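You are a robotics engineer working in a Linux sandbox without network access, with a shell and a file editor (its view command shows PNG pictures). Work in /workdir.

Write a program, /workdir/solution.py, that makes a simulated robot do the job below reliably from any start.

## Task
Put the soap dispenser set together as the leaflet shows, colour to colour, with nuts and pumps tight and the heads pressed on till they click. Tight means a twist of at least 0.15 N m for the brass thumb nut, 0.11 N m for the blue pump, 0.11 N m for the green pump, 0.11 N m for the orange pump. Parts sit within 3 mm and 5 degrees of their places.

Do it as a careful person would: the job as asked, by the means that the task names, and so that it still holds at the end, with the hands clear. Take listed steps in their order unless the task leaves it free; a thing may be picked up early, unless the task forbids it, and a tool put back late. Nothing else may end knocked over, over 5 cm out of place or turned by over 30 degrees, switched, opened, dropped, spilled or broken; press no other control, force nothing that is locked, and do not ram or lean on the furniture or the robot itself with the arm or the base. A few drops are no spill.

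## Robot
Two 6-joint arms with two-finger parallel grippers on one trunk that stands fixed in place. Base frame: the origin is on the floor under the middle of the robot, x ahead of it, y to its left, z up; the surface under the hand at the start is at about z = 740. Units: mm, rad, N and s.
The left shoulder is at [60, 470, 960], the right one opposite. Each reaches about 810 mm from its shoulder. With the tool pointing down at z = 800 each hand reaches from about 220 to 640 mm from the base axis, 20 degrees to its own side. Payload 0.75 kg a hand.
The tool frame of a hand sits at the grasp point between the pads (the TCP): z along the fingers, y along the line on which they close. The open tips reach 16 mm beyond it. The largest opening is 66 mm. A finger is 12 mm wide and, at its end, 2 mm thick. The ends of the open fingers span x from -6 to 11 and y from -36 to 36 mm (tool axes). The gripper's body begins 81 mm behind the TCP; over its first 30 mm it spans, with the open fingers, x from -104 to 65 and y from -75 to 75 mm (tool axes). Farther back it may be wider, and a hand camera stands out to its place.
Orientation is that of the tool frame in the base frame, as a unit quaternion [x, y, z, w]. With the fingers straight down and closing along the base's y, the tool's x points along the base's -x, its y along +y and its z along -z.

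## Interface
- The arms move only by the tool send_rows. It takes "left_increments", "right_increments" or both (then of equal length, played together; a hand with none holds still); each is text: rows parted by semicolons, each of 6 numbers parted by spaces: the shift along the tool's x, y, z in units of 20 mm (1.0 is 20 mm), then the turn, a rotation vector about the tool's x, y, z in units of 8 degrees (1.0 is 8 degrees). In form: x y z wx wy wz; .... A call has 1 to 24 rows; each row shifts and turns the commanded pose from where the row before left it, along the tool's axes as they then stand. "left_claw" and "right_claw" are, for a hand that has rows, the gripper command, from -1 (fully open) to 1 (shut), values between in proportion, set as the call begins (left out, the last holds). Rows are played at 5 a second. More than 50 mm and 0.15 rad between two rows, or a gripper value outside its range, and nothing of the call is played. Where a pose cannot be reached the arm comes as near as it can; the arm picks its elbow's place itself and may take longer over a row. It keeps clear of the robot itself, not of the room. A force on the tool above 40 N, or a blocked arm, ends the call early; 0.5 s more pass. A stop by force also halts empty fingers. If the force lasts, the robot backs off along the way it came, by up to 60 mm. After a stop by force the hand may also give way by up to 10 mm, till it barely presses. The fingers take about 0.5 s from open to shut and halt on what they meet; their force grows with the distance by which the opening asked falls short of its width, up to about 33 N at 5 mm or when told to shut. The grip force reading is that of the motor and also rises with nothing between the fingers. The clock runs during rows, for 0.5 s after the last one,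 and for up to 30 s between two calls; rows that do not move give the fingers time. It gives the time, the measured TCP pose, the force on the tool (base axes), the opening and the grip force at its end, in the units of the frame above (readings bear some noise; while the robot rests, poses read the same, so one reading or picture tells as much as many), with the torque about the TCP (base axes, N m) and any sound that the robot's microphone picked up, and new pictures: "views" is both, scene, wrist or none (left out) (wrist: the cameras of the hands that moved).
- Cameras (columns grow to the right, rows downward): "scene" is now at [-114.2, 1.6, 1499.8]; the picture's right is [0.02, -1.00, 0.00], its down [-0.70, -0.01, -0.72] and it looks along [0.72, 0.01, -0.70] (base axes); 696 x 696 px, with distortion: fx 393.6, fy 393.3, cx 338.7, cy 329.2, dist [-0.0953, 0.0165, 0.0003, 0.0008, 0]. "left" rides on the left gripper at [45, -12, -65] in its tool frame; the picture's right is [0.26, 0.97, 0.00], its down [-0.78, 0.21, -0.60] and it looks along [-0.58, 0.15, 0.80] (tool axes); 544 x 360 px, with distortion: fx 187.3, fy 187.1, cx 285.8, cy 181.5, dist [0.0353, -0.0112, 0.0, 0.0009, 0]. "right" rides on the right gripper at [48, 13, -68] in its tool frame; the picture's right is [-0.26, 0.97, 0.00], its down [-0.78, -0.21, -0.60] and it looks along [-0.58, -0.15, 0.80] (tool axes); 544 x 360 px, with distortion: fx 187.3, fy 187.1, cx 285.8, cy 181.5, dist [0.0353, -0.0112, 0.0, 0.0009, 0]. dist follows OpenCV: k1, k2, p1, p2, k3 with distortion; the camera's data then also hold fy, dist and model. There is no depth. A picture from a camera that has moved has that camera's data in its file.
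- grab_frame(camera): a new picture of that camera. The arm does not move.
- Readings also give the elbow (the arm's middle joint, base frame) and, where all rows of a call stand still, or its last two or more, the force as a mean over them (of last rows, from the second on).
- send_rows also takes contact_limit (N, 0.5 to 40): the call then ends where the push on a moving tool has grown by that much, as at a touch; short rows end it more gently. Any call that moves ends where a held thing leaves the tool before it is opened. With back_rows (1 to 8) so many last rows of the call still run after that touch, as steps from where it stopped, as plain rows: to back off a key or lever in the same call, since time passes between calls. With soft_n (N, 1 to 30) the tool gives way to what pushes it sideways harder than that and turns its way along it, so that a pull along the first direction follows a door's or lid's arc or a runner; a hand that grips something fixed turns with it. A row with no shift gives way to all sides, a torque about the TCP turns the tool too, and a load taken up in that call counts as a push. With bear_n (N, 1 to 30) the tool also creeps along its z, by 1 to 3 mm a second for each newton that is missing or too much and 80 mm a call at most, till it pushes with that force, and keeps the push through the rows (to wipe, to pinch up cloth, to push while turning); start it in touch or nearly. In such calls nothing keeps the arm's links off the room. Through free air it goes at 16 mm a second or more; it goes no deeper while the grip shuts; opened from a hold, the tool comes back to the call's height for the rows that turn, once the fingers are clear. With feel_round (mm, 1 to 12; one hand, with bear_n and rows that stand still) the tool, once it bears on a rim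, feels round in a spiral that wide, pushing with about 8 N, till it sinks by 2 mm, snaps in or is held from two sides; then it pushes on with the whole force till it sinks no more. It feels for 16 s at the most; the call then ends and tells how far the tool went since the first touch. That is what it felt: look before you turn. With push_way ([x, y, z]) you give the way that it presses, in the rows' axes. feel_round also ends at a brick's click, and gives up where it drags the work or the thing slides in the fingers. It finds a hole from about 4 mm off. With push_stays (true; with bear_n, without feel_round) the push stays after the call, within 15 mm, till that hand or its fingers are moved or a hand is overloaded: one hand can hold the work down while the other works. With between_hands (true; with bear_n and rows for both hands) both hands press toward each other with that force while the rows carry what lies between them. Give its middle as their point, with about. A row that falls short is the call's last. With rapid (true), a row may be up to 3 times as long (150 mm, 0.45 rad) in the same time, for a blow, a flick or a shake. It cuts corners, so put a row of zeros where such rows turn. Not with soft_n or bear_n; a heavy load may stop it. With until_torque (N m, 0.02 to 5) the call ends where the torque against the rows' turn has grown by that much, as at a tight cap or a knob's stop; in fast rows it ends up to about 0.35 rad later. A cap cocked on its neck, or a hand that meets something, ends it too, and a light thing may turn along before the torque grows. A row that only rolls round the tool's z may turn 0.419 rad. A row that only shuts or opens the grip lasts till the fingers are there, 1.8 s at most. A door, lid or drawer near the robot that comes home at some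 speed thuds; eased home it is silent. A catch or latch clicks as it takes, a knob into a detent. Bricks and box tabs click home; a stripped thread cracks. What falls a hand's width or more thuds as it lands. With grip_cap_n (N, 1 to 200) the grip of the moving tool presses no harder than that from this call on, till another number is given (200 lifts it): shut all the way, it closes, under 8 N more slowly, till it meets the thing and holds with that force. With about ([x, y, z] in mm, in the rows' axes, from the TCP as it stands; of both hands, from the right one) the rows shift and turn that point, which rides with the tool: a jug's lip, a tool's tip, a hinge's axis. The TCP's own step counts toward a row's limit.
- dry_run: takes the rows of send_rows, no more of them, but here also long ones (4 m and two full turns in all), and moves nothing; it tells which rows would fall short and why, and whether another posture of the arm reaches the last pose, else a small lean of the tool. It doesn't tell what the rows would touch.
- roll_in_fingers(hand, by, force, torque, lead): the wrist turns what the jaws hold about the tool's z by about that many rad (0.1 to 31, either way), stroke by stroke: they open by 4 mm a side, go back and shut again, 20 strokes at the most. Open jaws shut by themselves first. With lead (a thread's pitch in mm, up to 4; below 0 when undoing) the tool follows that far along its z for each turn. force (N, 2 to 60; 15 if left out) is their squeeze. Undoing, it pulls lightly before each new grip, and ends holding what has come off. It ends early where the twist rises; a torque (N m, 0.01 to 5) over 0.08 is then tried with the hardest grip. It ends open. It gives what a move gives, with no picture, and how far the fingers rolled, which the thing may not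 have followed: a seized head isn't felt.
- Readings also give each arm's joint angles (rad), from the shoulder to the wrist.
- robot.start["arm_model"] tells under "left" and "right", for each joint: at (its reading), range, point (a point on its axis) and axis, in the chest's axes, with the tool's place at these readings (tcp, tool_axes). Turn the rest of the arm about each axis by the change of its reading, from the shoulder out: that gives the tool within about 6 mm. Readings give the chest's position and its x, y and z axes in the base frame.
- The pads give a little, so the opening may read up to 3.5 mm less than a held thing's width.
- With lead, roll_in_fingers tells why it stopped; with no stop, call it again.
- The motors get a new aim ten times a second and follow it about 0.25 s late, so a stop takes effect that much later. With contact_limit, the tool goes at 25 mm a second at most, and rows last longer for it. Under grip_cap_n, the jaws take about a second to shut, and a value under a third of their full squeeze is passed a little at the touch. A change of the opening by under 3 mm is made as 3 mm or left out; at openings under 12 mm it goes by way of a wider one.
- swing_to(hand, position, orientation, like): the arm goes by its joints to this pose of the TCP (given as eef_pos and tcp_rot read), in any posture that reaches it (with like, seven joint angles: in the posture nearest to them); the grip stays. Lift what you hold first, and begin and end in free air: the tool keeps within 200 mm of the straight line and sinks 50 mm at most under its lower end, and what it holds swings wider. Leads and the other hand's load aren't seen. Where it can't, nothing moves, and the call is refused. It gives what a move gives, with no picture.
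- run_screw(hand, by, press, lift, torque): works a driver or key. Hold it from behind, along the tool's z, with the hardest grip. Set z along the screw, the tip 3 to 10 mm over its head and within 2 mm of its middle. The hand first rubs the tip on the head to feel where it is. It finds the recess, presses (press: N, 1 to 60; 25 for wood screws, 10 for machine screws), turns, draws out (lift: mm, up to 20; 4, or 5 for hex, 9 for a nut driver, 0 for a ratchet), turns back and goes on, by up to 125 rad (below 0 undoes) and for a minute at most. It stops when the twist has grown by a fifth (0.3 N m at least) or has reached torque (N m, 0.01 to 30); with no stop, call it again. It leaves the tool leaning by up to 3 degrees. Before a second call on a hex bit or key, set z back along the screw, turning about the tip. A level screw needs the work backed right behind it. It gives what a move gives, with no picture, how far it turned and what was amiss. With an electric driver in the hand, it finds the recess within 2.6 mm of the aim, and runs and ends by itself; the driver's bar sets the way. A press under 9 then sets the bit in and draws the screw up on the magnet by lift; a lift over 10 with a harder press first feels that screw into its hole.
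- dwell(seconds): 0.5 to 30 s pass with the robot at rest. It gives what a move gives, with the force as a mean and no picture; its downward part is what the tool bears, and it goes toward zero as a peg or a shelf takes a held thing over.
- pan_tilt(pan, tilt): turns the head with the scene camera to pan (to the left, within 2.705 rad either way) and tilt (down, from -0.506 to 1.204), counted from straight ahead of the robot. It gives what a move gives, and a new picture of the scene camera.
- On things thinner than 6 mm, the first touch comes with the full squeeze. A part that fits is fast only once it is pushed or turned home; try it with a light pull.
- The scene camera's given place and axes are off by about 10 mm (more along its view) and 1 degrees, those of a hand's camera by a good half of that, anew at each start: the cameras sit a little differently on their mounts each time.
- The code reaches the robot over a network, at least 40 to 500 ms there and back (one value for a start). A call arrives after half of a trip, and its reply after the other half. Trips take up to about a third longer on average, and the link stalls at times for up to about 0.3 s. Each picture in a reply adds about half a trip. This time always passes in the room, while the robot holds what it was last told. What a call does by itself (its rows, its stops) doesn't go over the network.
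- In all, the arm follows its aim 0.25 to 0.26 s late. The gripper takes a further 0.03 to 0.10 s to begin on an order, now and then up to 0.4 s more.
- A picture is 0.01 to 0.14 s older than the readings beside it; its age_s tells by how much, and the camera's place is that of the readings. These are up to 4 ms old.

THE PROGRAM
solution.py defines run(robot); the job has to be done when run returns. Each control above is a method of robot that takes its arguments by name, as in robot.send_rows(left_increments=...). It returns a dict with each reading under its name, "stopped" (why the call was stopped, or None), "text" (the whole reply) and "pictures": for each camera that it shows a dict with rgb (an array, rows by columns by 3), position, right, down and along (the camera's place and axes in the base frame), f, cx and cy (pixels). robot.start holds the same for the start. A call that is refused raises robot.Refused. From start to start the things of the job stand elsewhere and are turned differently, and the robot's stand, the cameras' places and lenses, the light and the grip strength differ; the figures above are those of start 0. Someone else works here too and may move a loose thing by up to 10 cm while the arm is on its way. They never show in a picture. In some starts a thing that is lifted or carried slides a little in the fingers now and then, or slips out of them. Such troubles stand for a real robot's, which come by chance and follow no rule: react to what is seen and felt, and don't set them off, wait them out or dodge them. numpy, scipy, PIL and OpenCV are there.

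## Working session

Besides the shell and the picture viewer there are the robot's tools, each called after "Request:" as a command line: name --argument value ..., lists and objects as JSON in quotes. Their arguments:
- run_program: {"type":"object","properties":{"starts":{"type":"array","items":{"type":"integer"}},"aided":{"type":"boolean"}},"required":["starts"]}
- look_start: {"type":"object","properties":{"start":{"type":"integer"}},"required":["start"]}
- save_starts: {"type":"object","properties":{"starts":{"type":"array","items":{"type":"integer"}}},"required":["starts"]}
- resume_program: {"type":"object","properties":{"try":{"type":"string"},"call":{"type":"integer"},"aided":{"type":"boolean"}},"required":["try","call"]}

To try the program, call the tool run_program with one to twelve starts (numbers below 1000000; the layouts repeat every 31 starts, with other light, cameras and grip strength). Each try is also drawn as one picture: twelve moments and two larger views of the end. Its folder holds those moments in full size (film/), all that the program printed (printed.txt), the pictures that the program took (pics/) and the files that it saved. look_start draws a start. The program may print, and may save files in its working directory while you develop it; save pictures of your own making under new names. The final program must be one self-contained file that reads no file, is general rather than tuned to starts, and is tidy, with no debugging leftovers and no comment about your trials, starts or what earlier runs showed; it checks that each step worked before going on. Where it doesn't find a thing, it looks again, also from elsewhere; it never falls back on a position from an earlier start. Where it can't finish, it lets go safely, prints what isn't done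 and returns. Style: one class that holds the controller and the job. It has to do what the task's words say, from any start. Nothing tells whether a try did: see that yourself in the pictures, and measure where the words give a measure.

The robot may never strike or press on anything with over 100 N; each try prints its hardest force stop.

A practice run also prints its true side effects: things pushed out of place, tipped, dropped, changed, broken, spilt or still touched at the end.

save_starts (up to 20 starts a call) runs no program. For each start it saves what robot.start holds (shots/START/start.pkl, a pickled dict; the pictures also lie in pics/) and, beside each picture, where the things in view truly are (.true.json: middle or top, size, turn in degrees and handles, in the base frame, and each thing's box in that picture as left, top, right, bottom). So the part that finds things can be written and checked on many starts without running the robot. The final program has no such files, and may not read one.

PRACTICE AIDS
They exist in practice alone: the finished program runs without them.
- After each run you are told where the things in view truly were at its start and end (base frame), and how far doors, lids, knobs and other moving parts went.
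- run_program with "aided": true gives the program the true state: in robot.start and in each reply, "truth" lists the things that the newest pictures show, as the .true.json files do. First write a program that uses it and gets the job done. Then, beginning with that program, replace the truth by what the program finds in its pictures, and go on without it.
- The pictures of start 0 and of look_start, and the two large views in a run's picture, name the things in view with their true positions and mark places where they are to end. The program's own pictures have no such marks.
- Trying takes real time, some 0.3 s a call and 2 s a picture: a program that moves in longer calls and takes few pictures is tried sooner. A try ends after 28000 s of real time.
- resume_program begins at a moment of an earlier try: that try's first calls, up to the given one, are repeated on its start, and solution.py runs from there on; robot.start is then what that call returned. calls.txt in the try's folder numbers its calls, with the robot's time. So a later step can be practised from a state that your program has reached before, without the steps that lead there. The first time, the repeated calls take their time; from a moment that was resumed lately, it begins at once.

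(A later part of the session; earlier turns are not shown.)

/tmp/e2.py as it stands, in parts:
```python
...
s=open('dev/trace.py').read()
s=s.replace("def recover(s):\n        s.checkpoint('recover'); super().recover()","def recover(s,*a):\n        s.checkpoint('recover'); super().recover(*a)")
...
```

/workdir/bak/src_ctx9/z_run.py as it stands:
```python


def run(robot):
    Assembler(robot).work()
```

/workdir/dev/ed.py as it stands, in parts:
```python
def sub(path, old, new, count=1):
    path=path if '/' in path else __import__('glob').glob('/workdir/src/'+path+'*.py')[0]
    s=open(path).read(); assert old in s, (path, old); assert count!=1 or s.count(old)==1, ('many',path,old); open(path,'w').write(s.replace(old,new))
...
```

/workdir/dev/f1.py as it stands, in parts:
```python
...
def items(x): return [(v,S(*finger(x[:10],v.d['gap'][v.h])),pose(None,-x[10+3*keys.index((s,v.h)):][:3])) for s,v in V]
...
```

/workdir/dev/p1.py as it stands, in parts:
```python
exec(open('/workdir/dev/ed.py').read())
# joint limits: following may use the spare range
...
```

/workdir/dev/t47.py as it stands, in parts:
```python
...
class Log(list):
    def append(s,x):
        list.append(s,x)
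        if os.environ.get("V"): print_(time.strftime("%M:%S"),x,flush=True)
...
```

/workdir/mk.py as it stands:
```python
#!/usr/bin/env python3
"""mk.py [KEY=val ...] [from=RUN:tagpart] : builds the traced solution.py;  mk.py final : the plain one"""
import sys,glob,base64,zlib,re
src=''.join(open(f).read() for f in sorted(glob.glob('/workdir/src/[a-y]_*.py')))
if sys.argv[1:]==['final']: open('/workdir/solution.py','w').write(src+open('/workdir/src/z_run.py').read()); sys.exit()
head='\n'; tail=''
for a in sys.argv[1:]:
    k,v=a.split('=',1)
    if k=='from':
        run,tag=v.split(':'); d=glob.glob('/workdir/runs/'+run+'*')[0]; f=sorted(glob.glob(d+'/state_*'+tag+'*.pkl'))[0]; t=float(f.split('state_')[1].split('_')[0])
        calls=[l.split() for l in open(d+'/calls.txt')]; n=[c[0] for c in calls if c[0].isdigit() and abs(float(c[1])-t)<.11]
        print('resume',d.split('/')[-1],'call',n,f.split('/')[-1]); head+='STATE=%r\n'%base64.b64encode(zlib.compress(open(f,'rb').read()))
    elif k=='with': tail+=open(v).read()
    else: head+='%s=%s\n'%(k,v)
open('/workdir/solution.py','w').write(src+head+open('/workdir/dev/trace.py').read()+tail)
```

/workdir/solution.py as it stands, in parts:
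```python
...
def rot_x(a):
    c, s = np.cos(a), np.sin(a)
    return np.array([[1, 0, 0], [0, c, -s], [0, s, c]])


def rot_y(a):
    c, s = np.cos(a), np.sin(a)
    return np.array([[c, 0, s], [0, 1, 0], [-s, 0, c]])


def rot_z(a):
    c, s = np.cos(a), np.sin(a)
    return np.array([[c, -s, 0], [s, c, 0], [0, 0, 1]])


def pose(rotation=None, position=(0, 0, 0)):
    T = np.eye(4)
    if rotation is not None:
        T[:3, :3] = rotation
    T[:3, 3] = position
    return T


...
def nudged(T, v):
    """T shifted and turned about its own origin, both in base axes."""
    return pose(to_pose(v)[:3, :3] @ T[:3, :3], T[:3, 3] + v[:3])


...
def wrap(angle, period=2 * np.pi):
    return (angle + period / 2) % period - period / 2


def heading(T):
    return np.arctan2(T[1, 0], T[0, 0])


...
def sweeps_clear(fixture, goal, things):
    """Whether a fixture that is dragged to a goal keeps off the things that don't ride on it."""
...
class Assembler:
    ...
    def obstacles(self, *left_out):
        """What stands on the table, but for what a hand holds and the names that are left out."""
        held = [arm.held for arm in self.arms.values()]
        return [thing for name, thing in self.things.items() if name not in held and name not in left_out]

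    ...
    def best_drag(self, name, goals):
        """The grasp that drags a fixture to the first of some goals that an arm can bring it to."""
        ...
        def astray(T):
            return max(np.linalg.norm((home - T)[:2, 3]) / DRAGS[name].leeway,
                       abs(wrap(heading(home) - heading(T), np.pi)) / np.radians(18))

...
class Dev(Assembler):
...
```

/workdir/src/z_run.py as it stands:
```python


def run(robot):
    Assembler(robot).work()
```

```bash
cd /workdir && ./mk.py final && awk 'length>125{print FILENAME":"FNR": "length}' solution.py | wc -l; awk 'length>130{print FNR": "$0}' solution.py; ./mk.py TRIES=6; cat src/a_geom.py
```

```text
16
353:            + [pose(rot_y(0.29) @ rot_x(side * roll), (0, 0, z)) for roll, z in ((np.pi / 2, 13), (1.19, 7.5)) for side in (1, -1)]}
1995:         return [(abs(turn) / 150 + 1.5 * (turn != 0), seat @ pose(rot_z(np.radians(180 + turn)))) for turn in range(-180, 180, 30)]
2381:                 back = nudged(fixture.T, np.r_[(home - fixture.T)[:2, 3], 0, 0, 0, wrap(heading(home) - heading(fixture.T), np.pi)])
2383:             move = self.best_drag(name, (goal for goal in sorted(goals, key=astray)[:60] if astray(goal) < astray(fixture.T) - 0.25
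"""Puts the soap dispenser set together with two arms.

The hands first calibrate their joints and cameras on the stand and survey the
table. Every part is then found again from close by, gripped, measured in the
fingers and fitted, in the leaflet's order: bottles, neck bar, nuts, pumps and
heads. Each step is checked by sight or touch before the next one begins.

Lengths are in mm, angles in rad unless a name says degrees. A pose is a 4 x 4
matrix in the base frame.
"""
from collections import namedtuple
from contextlib import suppress
from functools import lru_cache
from itertools import islice
from types import SimpleNamespace as Record

import cv2
import numpy as np
from scipy.ndimage import map_coordinates
from scipy.spatial import ConvexHull
from scipy.spatial.transform import Rotation

# ---------------------------------------------------------------- geometry

UP = np.array([0.0, 0.0, 1.0])


def rot_x(a):
    c, s = np.cos(a), np.sin(a)
    return np.array([[1, 0, 0], [0, c, -s], [0, s, c]])


def rot_y(a):
    c, s = np.cos(a), np.sin(a)
    return np.array([[c, 0, s], [0, 1, 0], [-s, 0, c]])


def rot_z(a):
    c, s = np.cos(a), np.sin(a)
    return np.array([[c, -s, 0], [s, c, 0], [0, 0, 1]])


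def pose(rotation=None, position=(0, 0, 0)):
    T = np.eye(4)
    if rotation is not None:
        T[:3, :3] = rotation
    T[:3, 3] = position
    return T


def inverse(T):
    return pose(T[:3, :3].T, -T[:3, :3].T @ T[:3, 3])


def apply(T, points):
    return np.asarray(points, float) @ T[:3, :3].T + T[:3, 3]


def shifted(T, by):
    return pose(T[:3, :3], T[:3, 3] + by)


def to_pose(v):
    """The pose of a shift and a rotation vector."""
    return pose(cv2.Rodrigues(np.array(v[3:6], float))[0], v[:3])


def to_vector(T):
    return np.r_[T[:3, 3], Rotation.from_matrix(T[:3, :3]).as_rotvec()]


def nudged(T, v):
    """T shifted and turned about its own origin, both in base axes."""
    return pose(to_pose(v)[:3, :3] @ T[:3, :3], T[:3, 3] + v[:3])


def turned_about(T, point, angle):
    """T turned about the vertical through a point."""
    return pose(rot_z(angle), point - rot_z(angle) @ point) @ T


def between(A, B, share):
    turn = to_vector(inverse(A) @ B)[3:] * share
    return pose(A[:3, :3] @ to_pose(np.r_[0, 0, 0, turn])[:3, :3],
                A[:3, 3] + share * (B[:3, 3] - A[:3, 3]))


def straight(A, B, step):
    """Poses from A (left out) to B, about a step apart."""
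    move = to_vector(inverse(A) @ B)
    count = int(max(np.linalg.norm(move[:3]), 200 * np.linalg.norm(move[3:])) / step) + 1
    return [between(A, B, k / count) for k in range(1, count + 1)]


def unit(v):
    return v / (np.linalg.norm(v, axis=-1, keepdims=True) + 1e-12)


def wrap(angle, period=2 * np.pi):
    return (angle + period / 2) % period - period / 2


def heading(T):
    return np.arctan2(T[1, 0], T[0, 0])


def lean(T):
    """Degrees between a pose's z axis and the vertical."""
    return np.degrees(np.arccos(np.clip(T[2, 2], -1, 1)))


def tool_axes(azimuth, tilt, roll=0.0):
    """A tool that points down, tilted toward an azimuth and rolled about its z."""
    return rot_z(azimuth) @ rot_y(np.pi - tilt) @ rot_z(roll)


# -------------------------------------------------------------- kinematics

HANDS = ("left", "right")
OTHER = {"left": "right", "right": "left"}
MIRROR = {"left": -1.0, "right": 1.0}
SHOULDER = {"left": np.array([60.0, 470, 960]), "right": np.array([60.0, -470, 960])}
UPPER_ARM = np.array([60.0, 0, 300])
FOREARM, HAND_LENGTH = 300.0, 199.7
JOINT_LOW = np.array([-3.0, -1.7, 0.36, -2.95, -1.75, -2.97])
JOINT_HIGH = np.array([3.0, 1.17, 2.9, 2.95, 2.1, 2.97])
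JOINT_SPARE = np.array([0, 0.04, 0.08, 0.04, 0.05, 0.04])


def links(hand, q):
    """Axes of the arm's links, with the elbow's and the wrist's place."""
    s = MIRROR[hand]
    waist = rot_z(s * q[0])
    upper = waist @ rot_y(q[1])
    fore = upper @ rot_y(q[2])
    rolled = fore @ rot_z(s * q[3])
    bent = rolled @ rot_y(q[4])
    elbow = SHOULDER[hand] + upper @ UPPER_ARM
    return (upper, fore, rolled, bent, bent @ rot_z(s * q[5])), elbow, elbow + FOREARM * fore[:, 2]


def forward(hand, q):
    axes, _, wrist = links(hand, q)
    return pose(axes[4], wrist + HAND_LENGTH * axes[4][:, 2])


def joint_lines(hand, q):
    """A point on each joint's axis, and its direction."""
    (upper, fore, rolled, bent, _), elbow, wrist = links(hand, q)
    s = MIRROR[hand]
    return (np.array([SHOULDER[hand], SHOULDER[hand], elbow, wrist, wrist, wrist]),
            np.array([s * UP, upper[:, 1], upper[:, 1], s * fore[:, 2], rolled[:, 1], s * bent[:, 2]]))


def jacobian(hand, q, point):
    places, axes = joint_lines(hand, q)
    return np.vstack([np.cross(axes, point - places).T, axes.T])


def gravity_torque(hand, q):
    """N m that the arm's own weight puts on each joint."""
    (upper, fore, _, bent, tool), elbow, wrist = links(hand, q)
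    places, axes = joint_lines(hand, q)
    torque = np.zeros(6)
    for joints, mass, centre in ((2, 0.79, SHOULDER[hand] + upper @ [21, 0, 206]),
                                 (3, 0.32, elbow + 106 * fore[:, 2]),
                                 (4, 0.41, elbow + 251 * fore[:, 2]),
                                 (5, 0.12, wrist + 47 * bent[:, 2]),
                                 (6, 0.60, wrist + tool @ [-22, 0, 120])):
        arm = centre - places[:joints]
        torque[:joints] += 0.00981 * mass * (axes[:joints, 1] * arm[:, 0] - axes[:joints, 0] * arm[:, 1])
    return torque


def postures(hand, poses, low=JOINT_LOW, high=JOINT_HIGH):
    """Joint angles for many tool poses, shaped (pose, wrist flip, joint); NaN where out of reach."""
    s, upper = MIRROR[hand], np.linalg.norm(UPPER_ARM)
    R = poses[:, :3, :3]
    wrist = poses[:, :3, 3] - HAND_LENGTH * R[:, :, 2] - SHOULDER[hand]
    azimuth = np.arctan2(wrist[:, 1], wrist[:, 0])
    cosine = ((wrist ** 2).sum(1) - upper ** 2 - FOREARM ** 2) / (2 * upper * FOREARM)
    bend = np.arccos(np.clip(cosine, -1, 1))
    pitch = (np.arctan2(np.hypot(wrist[:, 0], wrist[:, 1]), wrist[:, 2])
             - np.arctan2(FOREARM * np.sin(bend), upper + FOREARM * np.cos(bend)))
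    kink = np.arctan2(UPPER_ARM[0], UPPER_ARM[2])
    ca, sa, cp, sp = np.cos(azimuth), np.sin(azimuth), np.cos(pitch + bend), np.sin(pitch + bend)
    M = np.array([[ca * cp, sa * cp, -sp], [-sa, ca, 0 * sa], [ca * sp, sa * sp, cp]]).transpose(2, 0, 1) @ R
    q = np.stack([np.stack([s * azimuth, pitch - kink, bend + kink,
                            s * np.arctan2(f * M[:, 1, 2], f * M[:, 0, 2]),
                            f * np.arccos(np.clip(M[:, 2, 2], -1, 1)),
                            s * np.arctan2(f * M[:, 2, 1], -f * M[:, 2, 0])], 1) for f in (1, -1)], 1)
    q[((q < low) | (q > high)).any(2)] = np.nan
    return q


def joint_path(hand, poses, q, spare=0.0):
    """Joint angles that follow poses from q on without a jump; None where the arm can't."""
    path = []
    low, high = np.minimum(JOINT_LOW - spare, q - 0.005), np.maximum(JOINT_HIGH + spare, q + 0.005)
    for options in postures(hand, np.array(poses), low, high):
        jumps = np.nan_to_num(np.abs(options - q).max(1), nan=9)
        if jumps.min() > 0.6:
            return None
        q = options[jumps.argmin()]
        path.append(q)
    return path


# ------------------------------------------------------------ convex pieces

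def convex(points, colour):
    """A convex piece: corners, face planes, and edges with the faces on either side."""
    points = np.asarray(points, float)
    hull = ConvexHull(points)
    face, k = np.nonzero(hull.neighbors > np.arange(len(hull.neighbors))[:, None])
    near, far = hull.equations[face], hull.equations[hull.neighbors[face, k]]
    sharp = (near[:, :3] * far[:, :3]).sum(1) < 0.99999
    corners = points[hull.vertices]
    centre = (corners.min(0) + corners.max(0)) / 2
    return Record(corners=corners, colour=colour, planes=np.unique(hull.equations.round(5), axis=0),
                  start=points[hull.simplices[face, (k + 1) % 3]][sharp],
                  end=points[hull.simplices[face, (k + 2) % 3]][sharp],
                  near=near[sharp], far=far[sharp], centre=centre, half=corners.max(0) - centre, round=False,
                  radius=np.linalg.norm(corners - centre, axis=1).max())


def box(x, y, z, colour):
    return convex([(a, b, c) for a in x for b in y for c in z], colour)


def ring(rx, ry, z, centre=(0, 0), sides=24):
    a = np.arange(sides) * 2 * np.pi / sides
    return np.c_[centre[0] + rx * np.cos(a), centre[1] + ry * np.sin(a), np.full(sides, float(z))]


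def lathe(profile, colour, centre=(0, 0), sides=24):
    """A piece about the z axis from rows of (z, radius) or (z, x radius, y radius)."""
    grow = 2 / (1 + np.cos(np.pi / sides))
    piece = convex(np.vstack([ring(grow * row[1], grow * row[-1], row[0], centre, sides)
                              for row in profile]), colour)
    piece.round = True
    return piece


def along_edges(start, end, spacing):
    """Points along line segments, with the number of the segment that each lies on."""
    length = np.linalg.norm(end - start, axis=1)
    reach = np.r_[0, np.cumsum(length)]
    at = np.arange(spacing / 2, reach[-1], spacing)
    index = np.searchsorted(reach, at) - 1
    share = (at - reach[index]) / length[index]
    return start[index] + share[:, None] * (end - start)[index], index


def distance_to(piece, points):
    """About how far points lie outside a piece; a round one counts as the cylinder that holds it."""
    off = np.abs(points - piece.centre)
    if piece.round:
        squeeze = piece.half[0] / piece.half[1]
        beyond = np.stack([np.hypot(off[:, 0], off[:, 1] * squeeze) - piece.half[0], off[:, 2] - piece.half[2]])
    else:
        beyond = (off - piece.half).T
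    distance = np.sqrt((np.maximum(beyond, 0) ** 2).sum(0)) + np.minimum(beyond.max(0), 0)
    if not piece.round and np.abs(piece.planes[:, :3]).max(1).min() < 0.999:
        distance = np.maximum(distance, (points @ piece.planes[:, :3].T + piece.planes[:, 3]).max(1))
    return distance


def pierces(piece, eye, points, limit=1.0, margin=0.0):
    """Which rays from the eye to the points meet the piece before that share of their length."""
    rays = points - eye
    hit = np.zeros(len(points), bool)
    near = np.linalg.norm(np.cross(unit(rays), piece.centre - eye), axis=1) < piece.radius + abs(margin)
    if near.any():
        slope = rays[near] @ piece.planes[:, :3].T + 1e-12
        t = (margin - piece.planes[:, :3] @ eye - piece.planes[:, 3]) / slope
        enter, leave = np.where(slope < 0, t, 0).max(1), np.where(slope > 0, t, np.inf).min(1)
        hit[near] = (enter < leave) & (enter < limit)
    return hit
```

```bash
cd /workdir && cat src/b_shapes.py src/c_vision.py
```

```text
# ------------------------------------------------------ the set and the hand

TABLE = 740.0
COLOURS = ("blue", "green", "orange")
WELLS = {"blue": 85.0, "green": 0.0, "orange": -85.0}
POSTS = (143.0, -143.0)
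WELL_FLOOR, POST_TOP, STUD_TOP = 10.0, 107.0, 125.5


def shape(kind, colour, pieces, holes=(), blank=None):
    corners = np.vstack([piece.corners for piece in pieces])
    coloured = [piece for piece in pieces if piece.colour == colour]
    middle = np.average([piece.centre for piece in coloured], 0, [piece.half.prod() for piece in coloured])
    return Record(kind=kind, colour=colour, pieces=pieces, holes=holes, blank=blank, corners=corners,
                  low=corners.min(0), high=corners.max(0), coloured=coloured, middle=middle)


def bottle_shape(colour):
    return shape("bottle", colour, [
        lathe([(0, 23, 33.7), (5, 23.3, 34.6), (56, 23.3, 34.6), (64, 22.6, 32), (72, 21.2, 28.4)], colour, sides=32),
        lathe([(72, 21.2, 28.4), (79, 19.1, 24.3), (86, 16.4, 19.3)], colour, sides=32),
        lathe([(86, 16.4, 19.3), (96, 11.2, 11.2)], colour, sides=32),
        lathe([(96, 11), (120, 11)], colour)], blank=box((-25, 25), (-22, 22), (12, 52), None))


def pump_shape(colour):
    return shape("pump", colour, [
        lathe([(0, 15), (18, 15)], colour), lathe([(18, 7.5), (26, 7.5)], colour, sides=16),
        lathe([(26, 4), (38, 4)], "plain", sides=16), lathe([(-30, 2), (-18.6, 6), (0, 6)], "plain", sides=16),
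        lathe([(-98, 2), (-30, 2)], "plain", sides=12)])


def head_shape(colour):
    spout = [(x, side * half, z) for x, half in ((8, 7.3), (35.5, 3)) for side in (1, -1) for z in (15, 21.5)]
    return shape("head", colour, [lathe([(13, 13), (21.3, 13), (23, 11.2)], colour),
                                  lathe([(0, 8), (13, 8)], colour, sides=16), convex(spout, colour)])


BOTTLES = {colour: bottle_shape(colour) for colour in COLOURS}
PUMPS = {colour: pump_shape(colour) for colour in COLOURS}
HEADS = {colour: head_shape(colour) for colour in COLOURS}
NUT = shape("nut", "brass", [lathe([(6, 12), (17, 12)], "brass"), lathe([(0, 7.6), (6, 7.6)], "brass", sides=16)],
            [(0, 0, 17, 2.9), (0, 0, 0, 2.9)])
STAND = shape("stand", "dark", [box((-42.5, 42.5), (-160, 160), (0, 30), "dark")]
              + [lathe([(30, 6.5), (POST_TOP, 6.5)], "plain", (0, y), 16) for y in POSTS]
              + [lathe([(POST_TOP, 3), (STUD_TOP, 3)], "plain", (0, y), 12) for y in POSTS])
BAR = shape("bar", "plain", [box((-21, 21), (-158, 158), (0, 6), "plain")],
            [(0, y, 6, 13) for y in WELLS.values()] + [(0, y, 6, 3.5) for y in POSTS])
REST = shape("rest", "wood", [box((-30, 30), (y - 6, y + 6), (0, 16), "wood") for y in (110, -110)]
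             + [box((-6, 6), (-104, 104), (0, 4), "wood")])
PEG_BOARD = shape("peg board", "wood", [box((-30, 30), (-100, 100), (0, 12), "wood")]
                  + [lathe([(12, 7), (24, 3)], None, (0, y), 8) for y in (-65, 0, 65)])
HOLDER = shape("holder", "plain", [box((-20, 20), (-105, 105), (105, 108), "plain"),
                                   box((-40, 40), (-105, 105), (0, 4), "plain")]
               + [box((-20, 20), (y - 2, y + 2), (4, 105), "plain") for y in (103, -103)],
               [(0, y, 108, 7) for y in (-70, 0, 70)])
LEAFLET = shape("leaflet", "white", [convex([(x + dx, y, z) for x, z in ((0, 0), (134, 265)) for dx in (0, 2)
                                             for y in (-210, 210)], "white")])

SHAPES = {"stand": STAND, "neck bar": BAR, "peg board": PEG_BOARD, "pump holder": HOLDER,
          **{f"{colour} bottle": BOTTLES[colour] for colour in COLOURS}, "left nut": NUT, "right nut": NUT,
          **{f"{colour} pump": PUMPS[colour] for colour in COLOURS},
          **{f"{colour} head": HEADS[colour] for colour in COLOURS}}
SEATS = {"neck bar": (0, POST_TOP), "left nut": (POSTS[0], 119.5), "right nut": (POSTS[1], 119.5),
         **{f"{colour} {kind}": (WELLS[colour], z) for colour in COLOURS
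            for kind, z in (("bottle", WELL_FLOOR), ("pump", 120.0), ("head", 150.5))}}
RESTING = {"bar": [pose()],
           "bottle": [pose(), pose(rot_y(np.pi / 2), (0, 0, 23.3))],
           "nut": [pose(), pose(rot_x(np.pi), (0, 0, 17)), pose(rot_y(np.pi / 2), (0, 0, 12))],
           "pump": [pose(rot_y(1.54), (0, 0, 14.8)), pose(rot_y(1.33), (0, 0, 14.6))],
           "head": [pose(), pose(rot_x(np.pi), (0, 0, 23)), pose(rot_y(0.5), (0, 0, 3.9))]
           + [pose(rot_y(0.29) @ rot_x(side * roll), (0, 0, z)) for roll, z in ((np.pi / 2, 13), (1.19, 7.5)) for side in (1, -1)]}

PAD = np.array([3.0, 0.0, 10.0])
OPEN = 66.0
MOUNTS = {"left": to_pose([47.8, -12.2, -67.4, -0.544, -0.419, 1.263]),
          "right": to_pose([47.8, 12.7, -68.7, -0.448, -0.583, 1.760])}


@lru_cache(maxsize=None)
def stand_with(*parts):
    """The stand as one shape with parts, each given by its name and by how far it has sunk into its seat."""
    return shape("stand", "dark", STAND.pieces + [convex(piece.corners + (0, *SEATS[name]) - sunk * UP, piece.colour)
                                                  for name, sunk in parts for piece in SHAPES[name].coloured])


def finger_ends(gap):
    """The tapering ends of the fingers, as the hand's camera sees them."""
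    corners = [(x, y, z) for z, xs, ys in ((16.85, (-2.2, 7.6), (0.2, 1.45)), (-30, (-17.1, 17.9), (3.8, 20.6)))
               for x in xs for y in ys]
    return shape("fingers", "dark", [convex([(x, side * (gap / 2 + y), z) for x, y, z in corners], "dark")
                                     for side in (1, -1)])


def finger_roots(gap):
    """The rest of the fingers, up to the rounded knuckles below the camera."""
    profiles = (((-22, -29), (20, -29), (27, -45), (-26, -45)),
                ((-26, -45), (27, -45), (34, -52), (35, -57), (32, -64), (-26, -64)))
    return [convex([(x - back, side * (gap / 2 + y), z) for x, z in profile for y, back in ((4.5, 0), (12, 0), (30, 7))], None)
            for profile in profiles for side in (1, -1)]


def filled(x, y, z, radius):
    """Balls (x, y, z, radius) that fill a box."""
    axes = [np.linspace(low + radius, high - radius, max(2, int(np.ceil((high - low) / (1.4 * radius)))))
            if high - low > 2 * radius else [(low + high) / 2] for low, high in (x, y, z)]
    return [(a, b, c, 1.15 * radius) for a in axes[0] for b in axes[1] for c in axes[2]]


@lru_cache(maxsize=None)
def hand_balls(gap):
    """The gripper as balls in the tool frame."""
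    balls = (filled((-38, 32), (-78, 78), (-101, -72), 14.5) + filled((44, 68), (-26, 26), (-94, -68), 12)
             + filled((-118, -40), (-26, 26), (-141, -90), 18) + filled((-42, 42), (-36, 36), (-150, -100), 24)
             + [(0, 0, -175, 36), (0, 0, -205, 36)])
    finger = filled((-28, 32), (4, 32), (-72, -34), 14)
    for z in (15.2, 12, 8.5, 4.5, 0, -5, -11, -18, -26):
        share = (16.5 - z) / 46.5
        radius = max(1.4, 0.8 + 8.5 * share)
        low, high = -2.4 - 15 * share + radius, 7.8 + 11 * share - radius
        finger += [(x, 3.6 * share + radius, z, radius) for x in np.linspace(low, high, 3)]
    return np.array(balls + [(x, side * (gap / 2 + y), z, r) for side in (1, -1) for x, y, z, r in finger])


def part_balls(model):
    """A part as balls in its own frame."""
    balls = []
    for piece in model.pieces:
        radius = max(piece.half.min(), 3.0)
        apart = max(radius, piece.half.max() / 11)
        spans = [np.linspace(-1, 1, int(np.ceil(2 * (half - radius) / apart)) + 1) * (half - radius)
                 if half > radius + 0.5 else [0.0] for half in piece.half]
        grid = np.array([(x, y, z) for x in spans[0] for y in spans[1] for z in spans[2]])
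        if piece.round and len(spans[0]) > 1:
            size = np.abs(grid[:, :2]).max(0)
            grid[:, :2] /= np.maximum(np.linalg.norm(grid[:, :2] / size, axis=1), 1)[:, None]
        balls += [(*(piece.centre + point), radius) for point in grid]
    return np.array(balls)


# ----------------------------------------------------------------- pictures

# What sets a colour off from the table. Things of a plain colour may be lighter or darker than what lies behind them.
CHROMA = {"blue": (-0.75, -0.25, 1.0), "green": (-1.2, 1.6, -0.55), "orange": (1.0, -0.6, -0.4),
          "brass": (0.4, 0.6, -1.0), "wood": (1.0, 0.0, -1.0), "white": (0.33, 0.33, 0.33),
          "plain": (0.33, 0.33, 0.33), "dark": (-0.33, -0.33, -0.33)}
HUES = {"blue": (200, 240, 0.45), "green": (105, 165, 0.33), "orange": (8, 29, 0.62),
        "brass": (36, 56, 0.55), "wood": (22, 42, 0.25)}
WORKSPACE = ((480, 30), (290, 660))


def new_view(picture, T, near=True):
    """A picture with its lens and pose; colours are scaled so that the table is grey 128."""
    rgb = picture["rgb"].astype(np.float32)
    pixels = rgb[::3, ::3].reshape(-1, 3)
    light = pixels.mean(1)
    pixels = pixels[light > 0.7 * np.percentile(light, 85)]
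    return Record(rgb=rgb * (128 / np.median(pixels, 0)), T=T, lens=np.array(picture["dist"], float),
                  K=np.array([[picture["f"], 0, picture["cx"]], [0, picture["fy"], picture["cy"]], [0, 0, 1]]),
                  hidden=np.zeros(rgb.shape[:2], np.uint8), layers={}, near=near)


def camera_pose(view, offset, mount):
    return forward(view.hand, view.joints + offset) @ mount


def layer(view, colour):
    """A picture that is high inside things of a colour."""
    if colour not in view.layers:
        view.layers[colour] = view.rgb @ np.array(CHROMA[colour], np.float32)
    return view.layers[colour]


def colour_mask(view, colour):
    if ("mask", colour) not in view.layers:
        if "hsv" not in view.layers:
            view.layers["hsv"] = cv2.cvtColor(cv2.GaussianBlur(view.rgb, (0, 0), 0.6), cv2.COLOR_RGB2HSV)
        hue, saturation, value = cv2.split(view.layers["hsv"])
        low, high, vivid = HUES[colour]
        view.layers["mask", colour] = ((hue > low) & (hue < high) & (saturation > vivid)
                                       & (saturation * value > 20)).astype(np.uint8)
    return view.layers["mask", colour]


def project(view, points, T=None):
    """Pixels of points that are given in the frame T (the base frame if left out)."""
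    seen = apply(inverse(view.T) if T is None else inverse(view.T) @ T, points)
    return to_pixels(view, seen)


def to_pixels(view, seen):
    depth = np.maximum(seen[..., 2], 1e-2)
    x, y = seen[..., 0] / depth, seen[..., 1] / depth
    k1, k2, p1, p2 = view.lens[:4]
    r = np.minimum(x * x + y * y, 3.6)
    gain = 1 + k1 * r + k2 * r * r + p1 * 2 * np.clip(y, -2, 2) + p2 * 2 * np.clip(x, -2, 2)
    return np.stack([view.K[0, 0] * (x * gain + p2 * r) + view.K[0, 2],
                     view.K[1, 1] * (y * gain + p1 * r) + view.K[1, 2]], -1).clip(-9000, 9000)


def on_level(view, pixel, height):
    """Where the ray through a pixel meets a level plane; None if it looks above it."""
    x, y = cv2.undistortPoints(np.array([[pixel]], float), view.K, view.lens)[0, 0]
    ray = view.T[:3, :3] @ [x, y, 1]
    scale = (height - view.T[2, 3]) / ray[2]
    return view.T[:3, 3] + scale * ray if scale > 0 else None


def sample(image, pixels, order=1):
    return map_coordinates(image, [pixels[..., 1], pixels[..., 0]], order=order, mode="nearest")


def in_sight(view, pixels, border=3):
    height, width = view.hidden.shape
    return ((pixels > border).all(-1) & (pixels < [width - 1 - border, height - 1 - border]).all(-1)
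            & (sample(view.hidden, pixels, 0) == 0))


def paint(image, view, pieces, T, value=1, origin=(0, 0)):
    """Fills the outlines of pieces into an image whose corner lies at a pixel of the view."""
    relative = inverse(view.T) @ T
    for piece in pieces:
        points = piece.corners
        if piece.radius > 25:
            points = np.vstack([points, along_edges(piece.start, piece.end, 4.0)[0]])
        seen = apply(relative, points)
        seen = seen[seen[:, 2] > 3]
        if len(seen) > 2:
            outline = cv2.convexHull(((to_pixels(view, seen) - origin) * 16).astype(np.int32))
            cv2.fillConvexPoly(image, outline, value, shift=4)
    return image


def unobstructed(view, points, blockers, margin=1.0):
    """Which points of the base frame the camera sees past these things."""
    free = np.ones(len(points), bool)
    for thing in blockers:
        back = inverse(thing.T)
        eye, local = apply(back, view.T[:3, 3]), apply(back, points)
        for piece in thing.shape.pieces:
            free &= ~pierces(piece, eye, local, 0.995, margin)
    return free


def outline(view, shape, T, blockers=(), spacing=2.5):
    """The visible outline of a shape: points in its frame, their outward normals in the picture, colours."""
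    eye = apply(inverse(T), view.T[:3, 3])
    found = [(np.zeros((0, 3)),) * 3 + (np.zeros(0, object),)]
    for piece in shape.pieces:
        rim = (piece.near[:, :3] @ eye + piece.near[:, 3] > 0) != (piece.far[:, :3] @ eye + piece.far[:, 3] > 0)
        if piece.colour is None or not rim.any():
            continue
        step = spacing * max(np.linalg.norm(piece.centre - eye), 60) / view.K[0, 0]
        points, edge = along_edges(piece.start[rim], piece.end[rim], step)
        across = unit(np.cross((piece.end - piece.start)[rim][edge], points - eye))
        across *= np.sign((across * (points - piece.centre)).sum(1))[:, None]
        keep = distance_to(shape.blank, points) > 0 if shape.blank else np.ones(len(points), bool)
        for other in shape.pieces:
            if other is not piece:
                alike = other.colour == piece.colour
                keep &= ~pierces(other, eye, points, *((9.0, -0.05) if alike else (0.998, 0.3)))
        found.append((points[keep], (piece.end - piece.start)[rim][edge][keep], across[keep],
                      np.full(keep.sum(), piece.colour, object)))
    for x, y, z, radius in shape.holes:
        if unit(eye - (x, y, z))[2] * (1 if z else -1) < 0.2:
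            continue
        across = ring(1, 1, 0, sides=int(8 + 1.5 * radius))
        found.append(((x, y, z) + radius * across, np.cross(UP, across), across, np.full(len(across), "plain", object)))
    points, tangents, across, colours = (np.concatenate(part) for part in zip(*found))
    pixels = project(view, points, T)
    normals = unit((project(view, points + 0.2 * unit(tangents), T) - pixels) @ [[0, 1], [-1, 0]])
    normals *= np.sign((normals * (project(view, points + 0.2 * across, T) - pixels)).sum(1))[:, None]
    keep = in_sight(view, pixels) & (apply(inverse(view.T) @ T, points)[:, 2] > 10)
    keep[keep] = unobstructed(view, apply(T, points[keep]), blockers)
    return points[keep], pixels[keep], normals[keep], colours[keep]


def match_edges(view, shape, T, reach, blockers=()):
    """Pairs the outline with the nearest fitting edges of the picture, up to reach pixels away."""
    points, pixels, normals, colours = outline(view, shape, T, blockers)
    steps = np.arange(-reach - 1.5, reach + 1.6, 0.5)
    lines = pixels[:, None] + steps[:, None] * normals[:, None]
    sideways = (normals @ [[0, 1], [-1, 0]])[:, None]
    fall = np.zeros((len(points), len(steps) - 4))
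    for colour in set(colours):
        mine = colours == colour
        profile = sum(sample(layer(view, colour), lines[mine] + k * sideways[mine]) for k in (-0.8, 0, 0.8)) / 3
        drop = profile[:, :-4] - profile[:, 4:]
        if colour == "dark":
            drop *= profile[:, :-4] > -75
        fall[mine] = np.abs(drop) if colour == "plain" else drop
    steps = steps[2:-2]
    peak = (fall[:, 1:-1] >= fall[:, :-2]) & (fall[:, 1:-1] > fall[:, 2:])
    best = 1 + np.argmax(peak * fall[:, 1:-1] * (1 - 0.6 * (steps[1:-1] / (reach + 0.5)) ** 2), 1)
    row = np.arange(len(best))
    before, top, after = fall[row, best - 1], fall[row, best], fall[row, best + 1]
    offset = steps[best] + 0.25 * np.clip((before - after) / (before - 2 * top + after - 1e-9), -1, 1)
    edges = pixels + offset[:, None] * normals
    weight = np.clip((top - 5) / 15, 0, 1) * peak[row, best - 1] * in_sight(view, edges)
    return Record(view=view, points=points, normals=normals, edges=edges, weight=weight,
                  offset=offset, colours=colours)


def edge_gaps(match, relative, swell=0.0):
    """Weighted pixel gaps between matched edges and the outline at a pose in the camera's frame."""
    pixels = to_pixels(match.view, apply(relative, match.points))
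    return match.weight * (((pixels - match.edges) * match.normals).sum(1) + swell)


def robust_fit(gaps, guess, mean, spread, tolerance, rounds=3):
    """Gauss-Newton on pixel gaps with a prior; outliers count less."""
    x = np.array(guess, float)
    for _ in range(rounds):
        r = gaps(x)
        J = np.stack([(gaps(x + 1e-3 * step) - r) / 1e-3 for step in np.diag(spread)], 1)
        w = 1.5 / (1 + (r / tolerance) ** 2) ** 2 / max(tolerance, 0.8) ** 2
        normal = J.T @ (J * w[:, None]) + np.eye(len(x))
        x -= spread * np.linalg.solve(normal, J.T @ (w * r) + (x - mean) / spread)
    return x


def fit_shape(views, shape, place, spread, reaches=(6, 4, 3, 2), blockers=(), swell=(0.0, 0.8)):
    """Fits the pose place(x) of a shape to pictures; x is near zero, within about its spread.

    Blur and shading move all edges in or out a little. That swell, given as mean and spread in pixels,
    is fitted too, so that it isn't taken for a change of distance.
    """
    spread = np.r_[spread, swell[1]]
    x = mean = np.r_[np.zeros(len(spread) - 1), swell[0]]
    for reach in reaches:
        matches = [match_edges(view, shape, place(x[:-1]), reach, blockers) for view in views]
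        backs = [inverse(view.T) for view in views]

        def gaps(values):
            T = place(values[:-1])
            return np.concatenate([edge_gaps(m, back @ T, values[-1]) for m, back in zip(matches, backs)])

        x = robust_fit(gaps, x, mean, spread, 0.35 * reach + 0.3)
    hits = np.concatenate([m.weight * (np.abs(m.offset - np.clip(x[-1], -0.7, 0.7)) < 1.2) for m in matches])
    expected = max(len(hits) + 10, (shape.high - shape.low).max() / 4)
    return Record(T=place(x[:-1]), x=x[:-1], swell=x[-1], share=hits.sum() / expected,
                  absent=hits.sum() < 0.2 * (len(hits) - 25))


def match_fingers(views, mount):
    """The open fingers' edges in a blend of views, in which all that lies behind them is blurred away."""
    blend = Record(**vars(views[0]))
    blend.rgb = np.sort([view.rgb for view in views], 0)[2 * len(views) // 3]
    blend.hidden, blend.layers, blend.T = np.zeros_like(blend.hidden), {}, mount
    paint(blend.hidden, blend, [box((-17, 18), (side * 34, side * 58), (-32, -15), None) for side in (1, -1)], np.eye(4))
    fit = fit_shape([blend], finger_ends(OPEN), lambda x: pose(None, x), (5, 5, 5), (24, 12, 6, 3, 2))
    return match_edges(blend, finger_ends(OPEN), fit.T, 2)


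def level_grid(centre, reach, height, cell):
    """Points of a level plane around a centre, as rows along x and columns along y."""
    xs, ys = (middle + np.arange(-half, half + 1, cell) for middle, half in zip(centre, reach))
    return np.stack(np.broadcast_arrays(xs[:, None], ys, height), -1)


def from_above(view, image, grid):
    """An image of a view as it lies on a level grid, and how well the camera sees each point."""
    seen = apply(inverse(view.T), grid)
    pixels = to_pixels(view, seen).astype(np.float32)
    free = cv2.remap(1 - view.hidden, pixels, None, cv2.INTER_NEAREST) * (seen[..., 2] > 20)
    sharpness = np.clip(2.5 - np.linalg.norm(seen, axis=-1) / view.K[0, 0] / 2.0, 0, 1) if view.near else 1.0
    return cv2.remap(image, pixels, None, cv2.INTER_LINEAR), cv2.erode(free, None) * np.float32(sharpness)


def peaks(score, count, apart):
    """Rows and columns of the highest places of a map."""
    score = score.copy()
    for _ in range(count):
        row, column = np.unravel_index(score.argmax(), score.shape)
        yield row, column
        score[max(row - apart, 0):row + apart + 1, max(column - apart, 0):column + apart + 1] = -np.inf


def plate_guesses(views, shape, height, centre, reach, count=4, cell=4.0):
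    """Likely poses of a long flat thing, from the edges that the views show at the levels of its plates."""
    plates = [piece for piece in shape.pieces if piece.half[0] > 15 and piece.half[1] > 50]
    maps = []
    for plate in plates:
        grid = level_grid(centre, np.add(reach, 170), height + plate.centre[2] + plate.half[2], cell)
        total, seen = 0, 0.7
        for view in views:
            image, weight = from_above(view, cv2.GaussianBlur(layer(view, "white"), (0, 0), 0.8), grid)
            slope = (cv2.Sobel(image, -1, 0, 1) + 1j * cv2.Sobel(image, -1, 1, 0)) / 8
            total, seen = total + weight * slope ** 2 / (np.abs(slope) ** 2 + 9), seen + weight
        maps.append(total / seen)
    headings = np.radians(np.arange(-90, 90, 2.5))
    u, v = np.mgrid[-168:169:cell, -168:169:cell]
    scores = np.zeros((len(headings),) + grid.shape[:2], np.float32)
    for score, angle in zip(scores, headings):
        x, y = np.abs(u * np.cos(angle) + v * np.sin(angle)), np.abs(v * np.cos(angle) - u * np.sin(angle))
        for plate, edges in zip(plates, maps):
            sides = np.exp(-((x - plate.half[0]) / cell) ** 2) * (y < plate.half[1])
            ends = np.exp(-((y - plate.half[1]) / cell) ** 2) * (x < plate.half[0])
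            score += cv2.filter2D((edges * np.exp(-2j * angle)).real.astype(np.float32), -1,
                                  (sides - 2 * ends).astype(np.float32), borderType=cv2.BORDER_CONSTANT)
    best = np.where((np.abs(grid[..., :2] - centre) <= reach).all(-1), scores.max(0), -1e6)
    return [pose(rot_z(headings[scores[:, i, j].argmax()]), (*grid[i, j, :2], height))
            for i, j in peaks(best, count, 3)]


def best_views(views, point, count):
    """The nearest views that show a point."""
    showing = [view for view in views if apply(inverse(view.T), point)[2] > 10
               and in_sight(view, project(view, point[None]), 8)[0]]
    return sorted(showing, key=lambda view: np.linalg.norm(view.T[:3, 3] - point))[:count]


def fit_level(views, shape, T, spread=(8, 8, 0.3, 0.06), **options):
    """Fits the place and heading of a thing that stands level."""
    return fit_shape(views, shape, lambda x: nudged(T, np.r_[x[:3], 0, 0, x[3]]), spread, **options)


def find_plate(views, shape, height, centre, reach, blockers=()):
    fits = []
    for T in plate_guesses(views, shape, height, centre, reach):
        chosen = best_views(views, apply(T, shape.pieces[0].centre), 6) or views[:1]
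        fits.append(fit_level(chosen, shape, T, blockers=blockers))
    return max(fits, key=lambda fit: fit.share)


def find_leaflet(views, stand):
    """The leaflet leans behind the stand; where it isn't seen, that space is kept clear all the same."""
    usual = stand @ pose(None, (170, 0, 0))
    views = sorted(views, key=lambda view: -len(outline(view, LEAFLET, usual)[0]))[:8:2]
    reaches = (12, 7, 4, 2) if views[0].near else (6, 4, 2)
    best = max((fit_level(views, LEAFLET, stand @ pose(None, (x, y, 0)), (20, 20, 0.3, 0.1), reaches=reaches)
                for x in range(115, 270, 25) for y in range(-140, 141, 28)), key=lambda fit: fit.share)
    return best.T if best.share > 0.4 else usual
```

```bash
cd /workdir && cp -r src bak/src_ctx14 && cat dev/ed.py && python - <<'E'
exec(open('dev/ed.py').read())
sub('b','''           + [pose(rot_y(0.29) @ rot_x(side * roll), (0, 0, z)) for roll, z in ((np.pi / 2, 13), (1.19, 7.5)) for side in (1, -1)]}''',
'''           + [pose(rot_y(0.29) @ rot_x(side * roll), (0, 0, z))
              for roll, z in ((np.pi / 2, 13), (1.19, 7.5)) for side in (1, -1)]}''')
sub('g','''        return [(abs(turn) / 150 + 1.5 * (turn != 0), seat @ pose(rot_z(np.radians(180 + turn)))) for turn in range(-180, 180, 30)]''',
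'''        return [(abs(turn) / 150 + 1.5 * (turn != 0), seat @ pose(rot_z(np.radians(180 + turn))))
                for turn in range(-180, 180, 30)]''')
sub('h','''                back = nudged(fixture.T, np.r_[(home - fixture.T)[:2, 3], 0, 0, 0, wrap(heading(home) - heading(fixture.T), np.pi)])
''','''                turn = wrap(heading(home) - heading(fixture.T), np.pi)
                back = nudged(fixture.T, np.r_[(home - fixture.T)[:2, 3], 0, 0, 0, turn])
''')
sub('h','''            move = self.best_drag(name, (goal for goal in sorted(goals, key=astray)[:60] if astray(goal) < astray(fixture.T) - 0.25
                                         and sweeps_clear(fixture, goal, self.obstacles(name))))
''','''            nearer = [goal for goal in sorted(goals, key=astray)[:60] if astray(goal) < astray(fixture.T) - 0.25]
            move = self.best_drag(name, (goal for goal in nearer if sweeps_clear(fixture, goal, self.obstacles(name))))
''')
E
cat > dev/x10.py <<'E'

HV=[]
_ff=Dev.face_front; _look=Dev.look
def ff(s,name):
    s.hv=name
    try: return _ff(s,name)
    finally:
        s.hv=None; pickle.dump(HV,open('heads.pkl','wb'))
def lk(s,hand):
    v=_look(s,hand)
    if getattr(s,'hv',None) and sys._getframe(1).f_code.co_name in('leave','reach_for'):
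        c=Record(**vars(v)); c.layers={}; c.match=None; c.rgb=v.rgb.clip(0,255).round().astype('uint8')
        HV.append(dict(name=s.hv,by=sys._getframe(1).f_code.co_name,view=c,time=s.reading['time'],things={k:t.T for k,t in s.things.items()},fitted=list(s.fitted),sunk=dict(s.sunk),truth=s.truth))
    return v
Dev.face_front=ff; Dev.look=lk
E
./mk.py TRIES=6 with=dev/x10.py && python -c "import ast;ast.parse(open('solution.py').read())"
```

```text
def sub(path, old, new, count=1):
    path=path if '/' in path else __import__('glob').glob('/workdir/src/'+path+'*.py')[0]
    s=open(path).read(); assert old in s, (path, old); assert count!=1 or s.count(old)==1, ('many',path,old); open(path,'w').write(s.replace(old,new))
def swap(path, start, end, new):
    path=path if '/' in path else __import__('glob').glob('/workdir/src/'+path+'*.py')[0]
    s=open(path).read(); a=s.index(start); b=s.index(end,a+1) if end else len(s); open(path,'w').write(s[:a]+new+s[b:])
```

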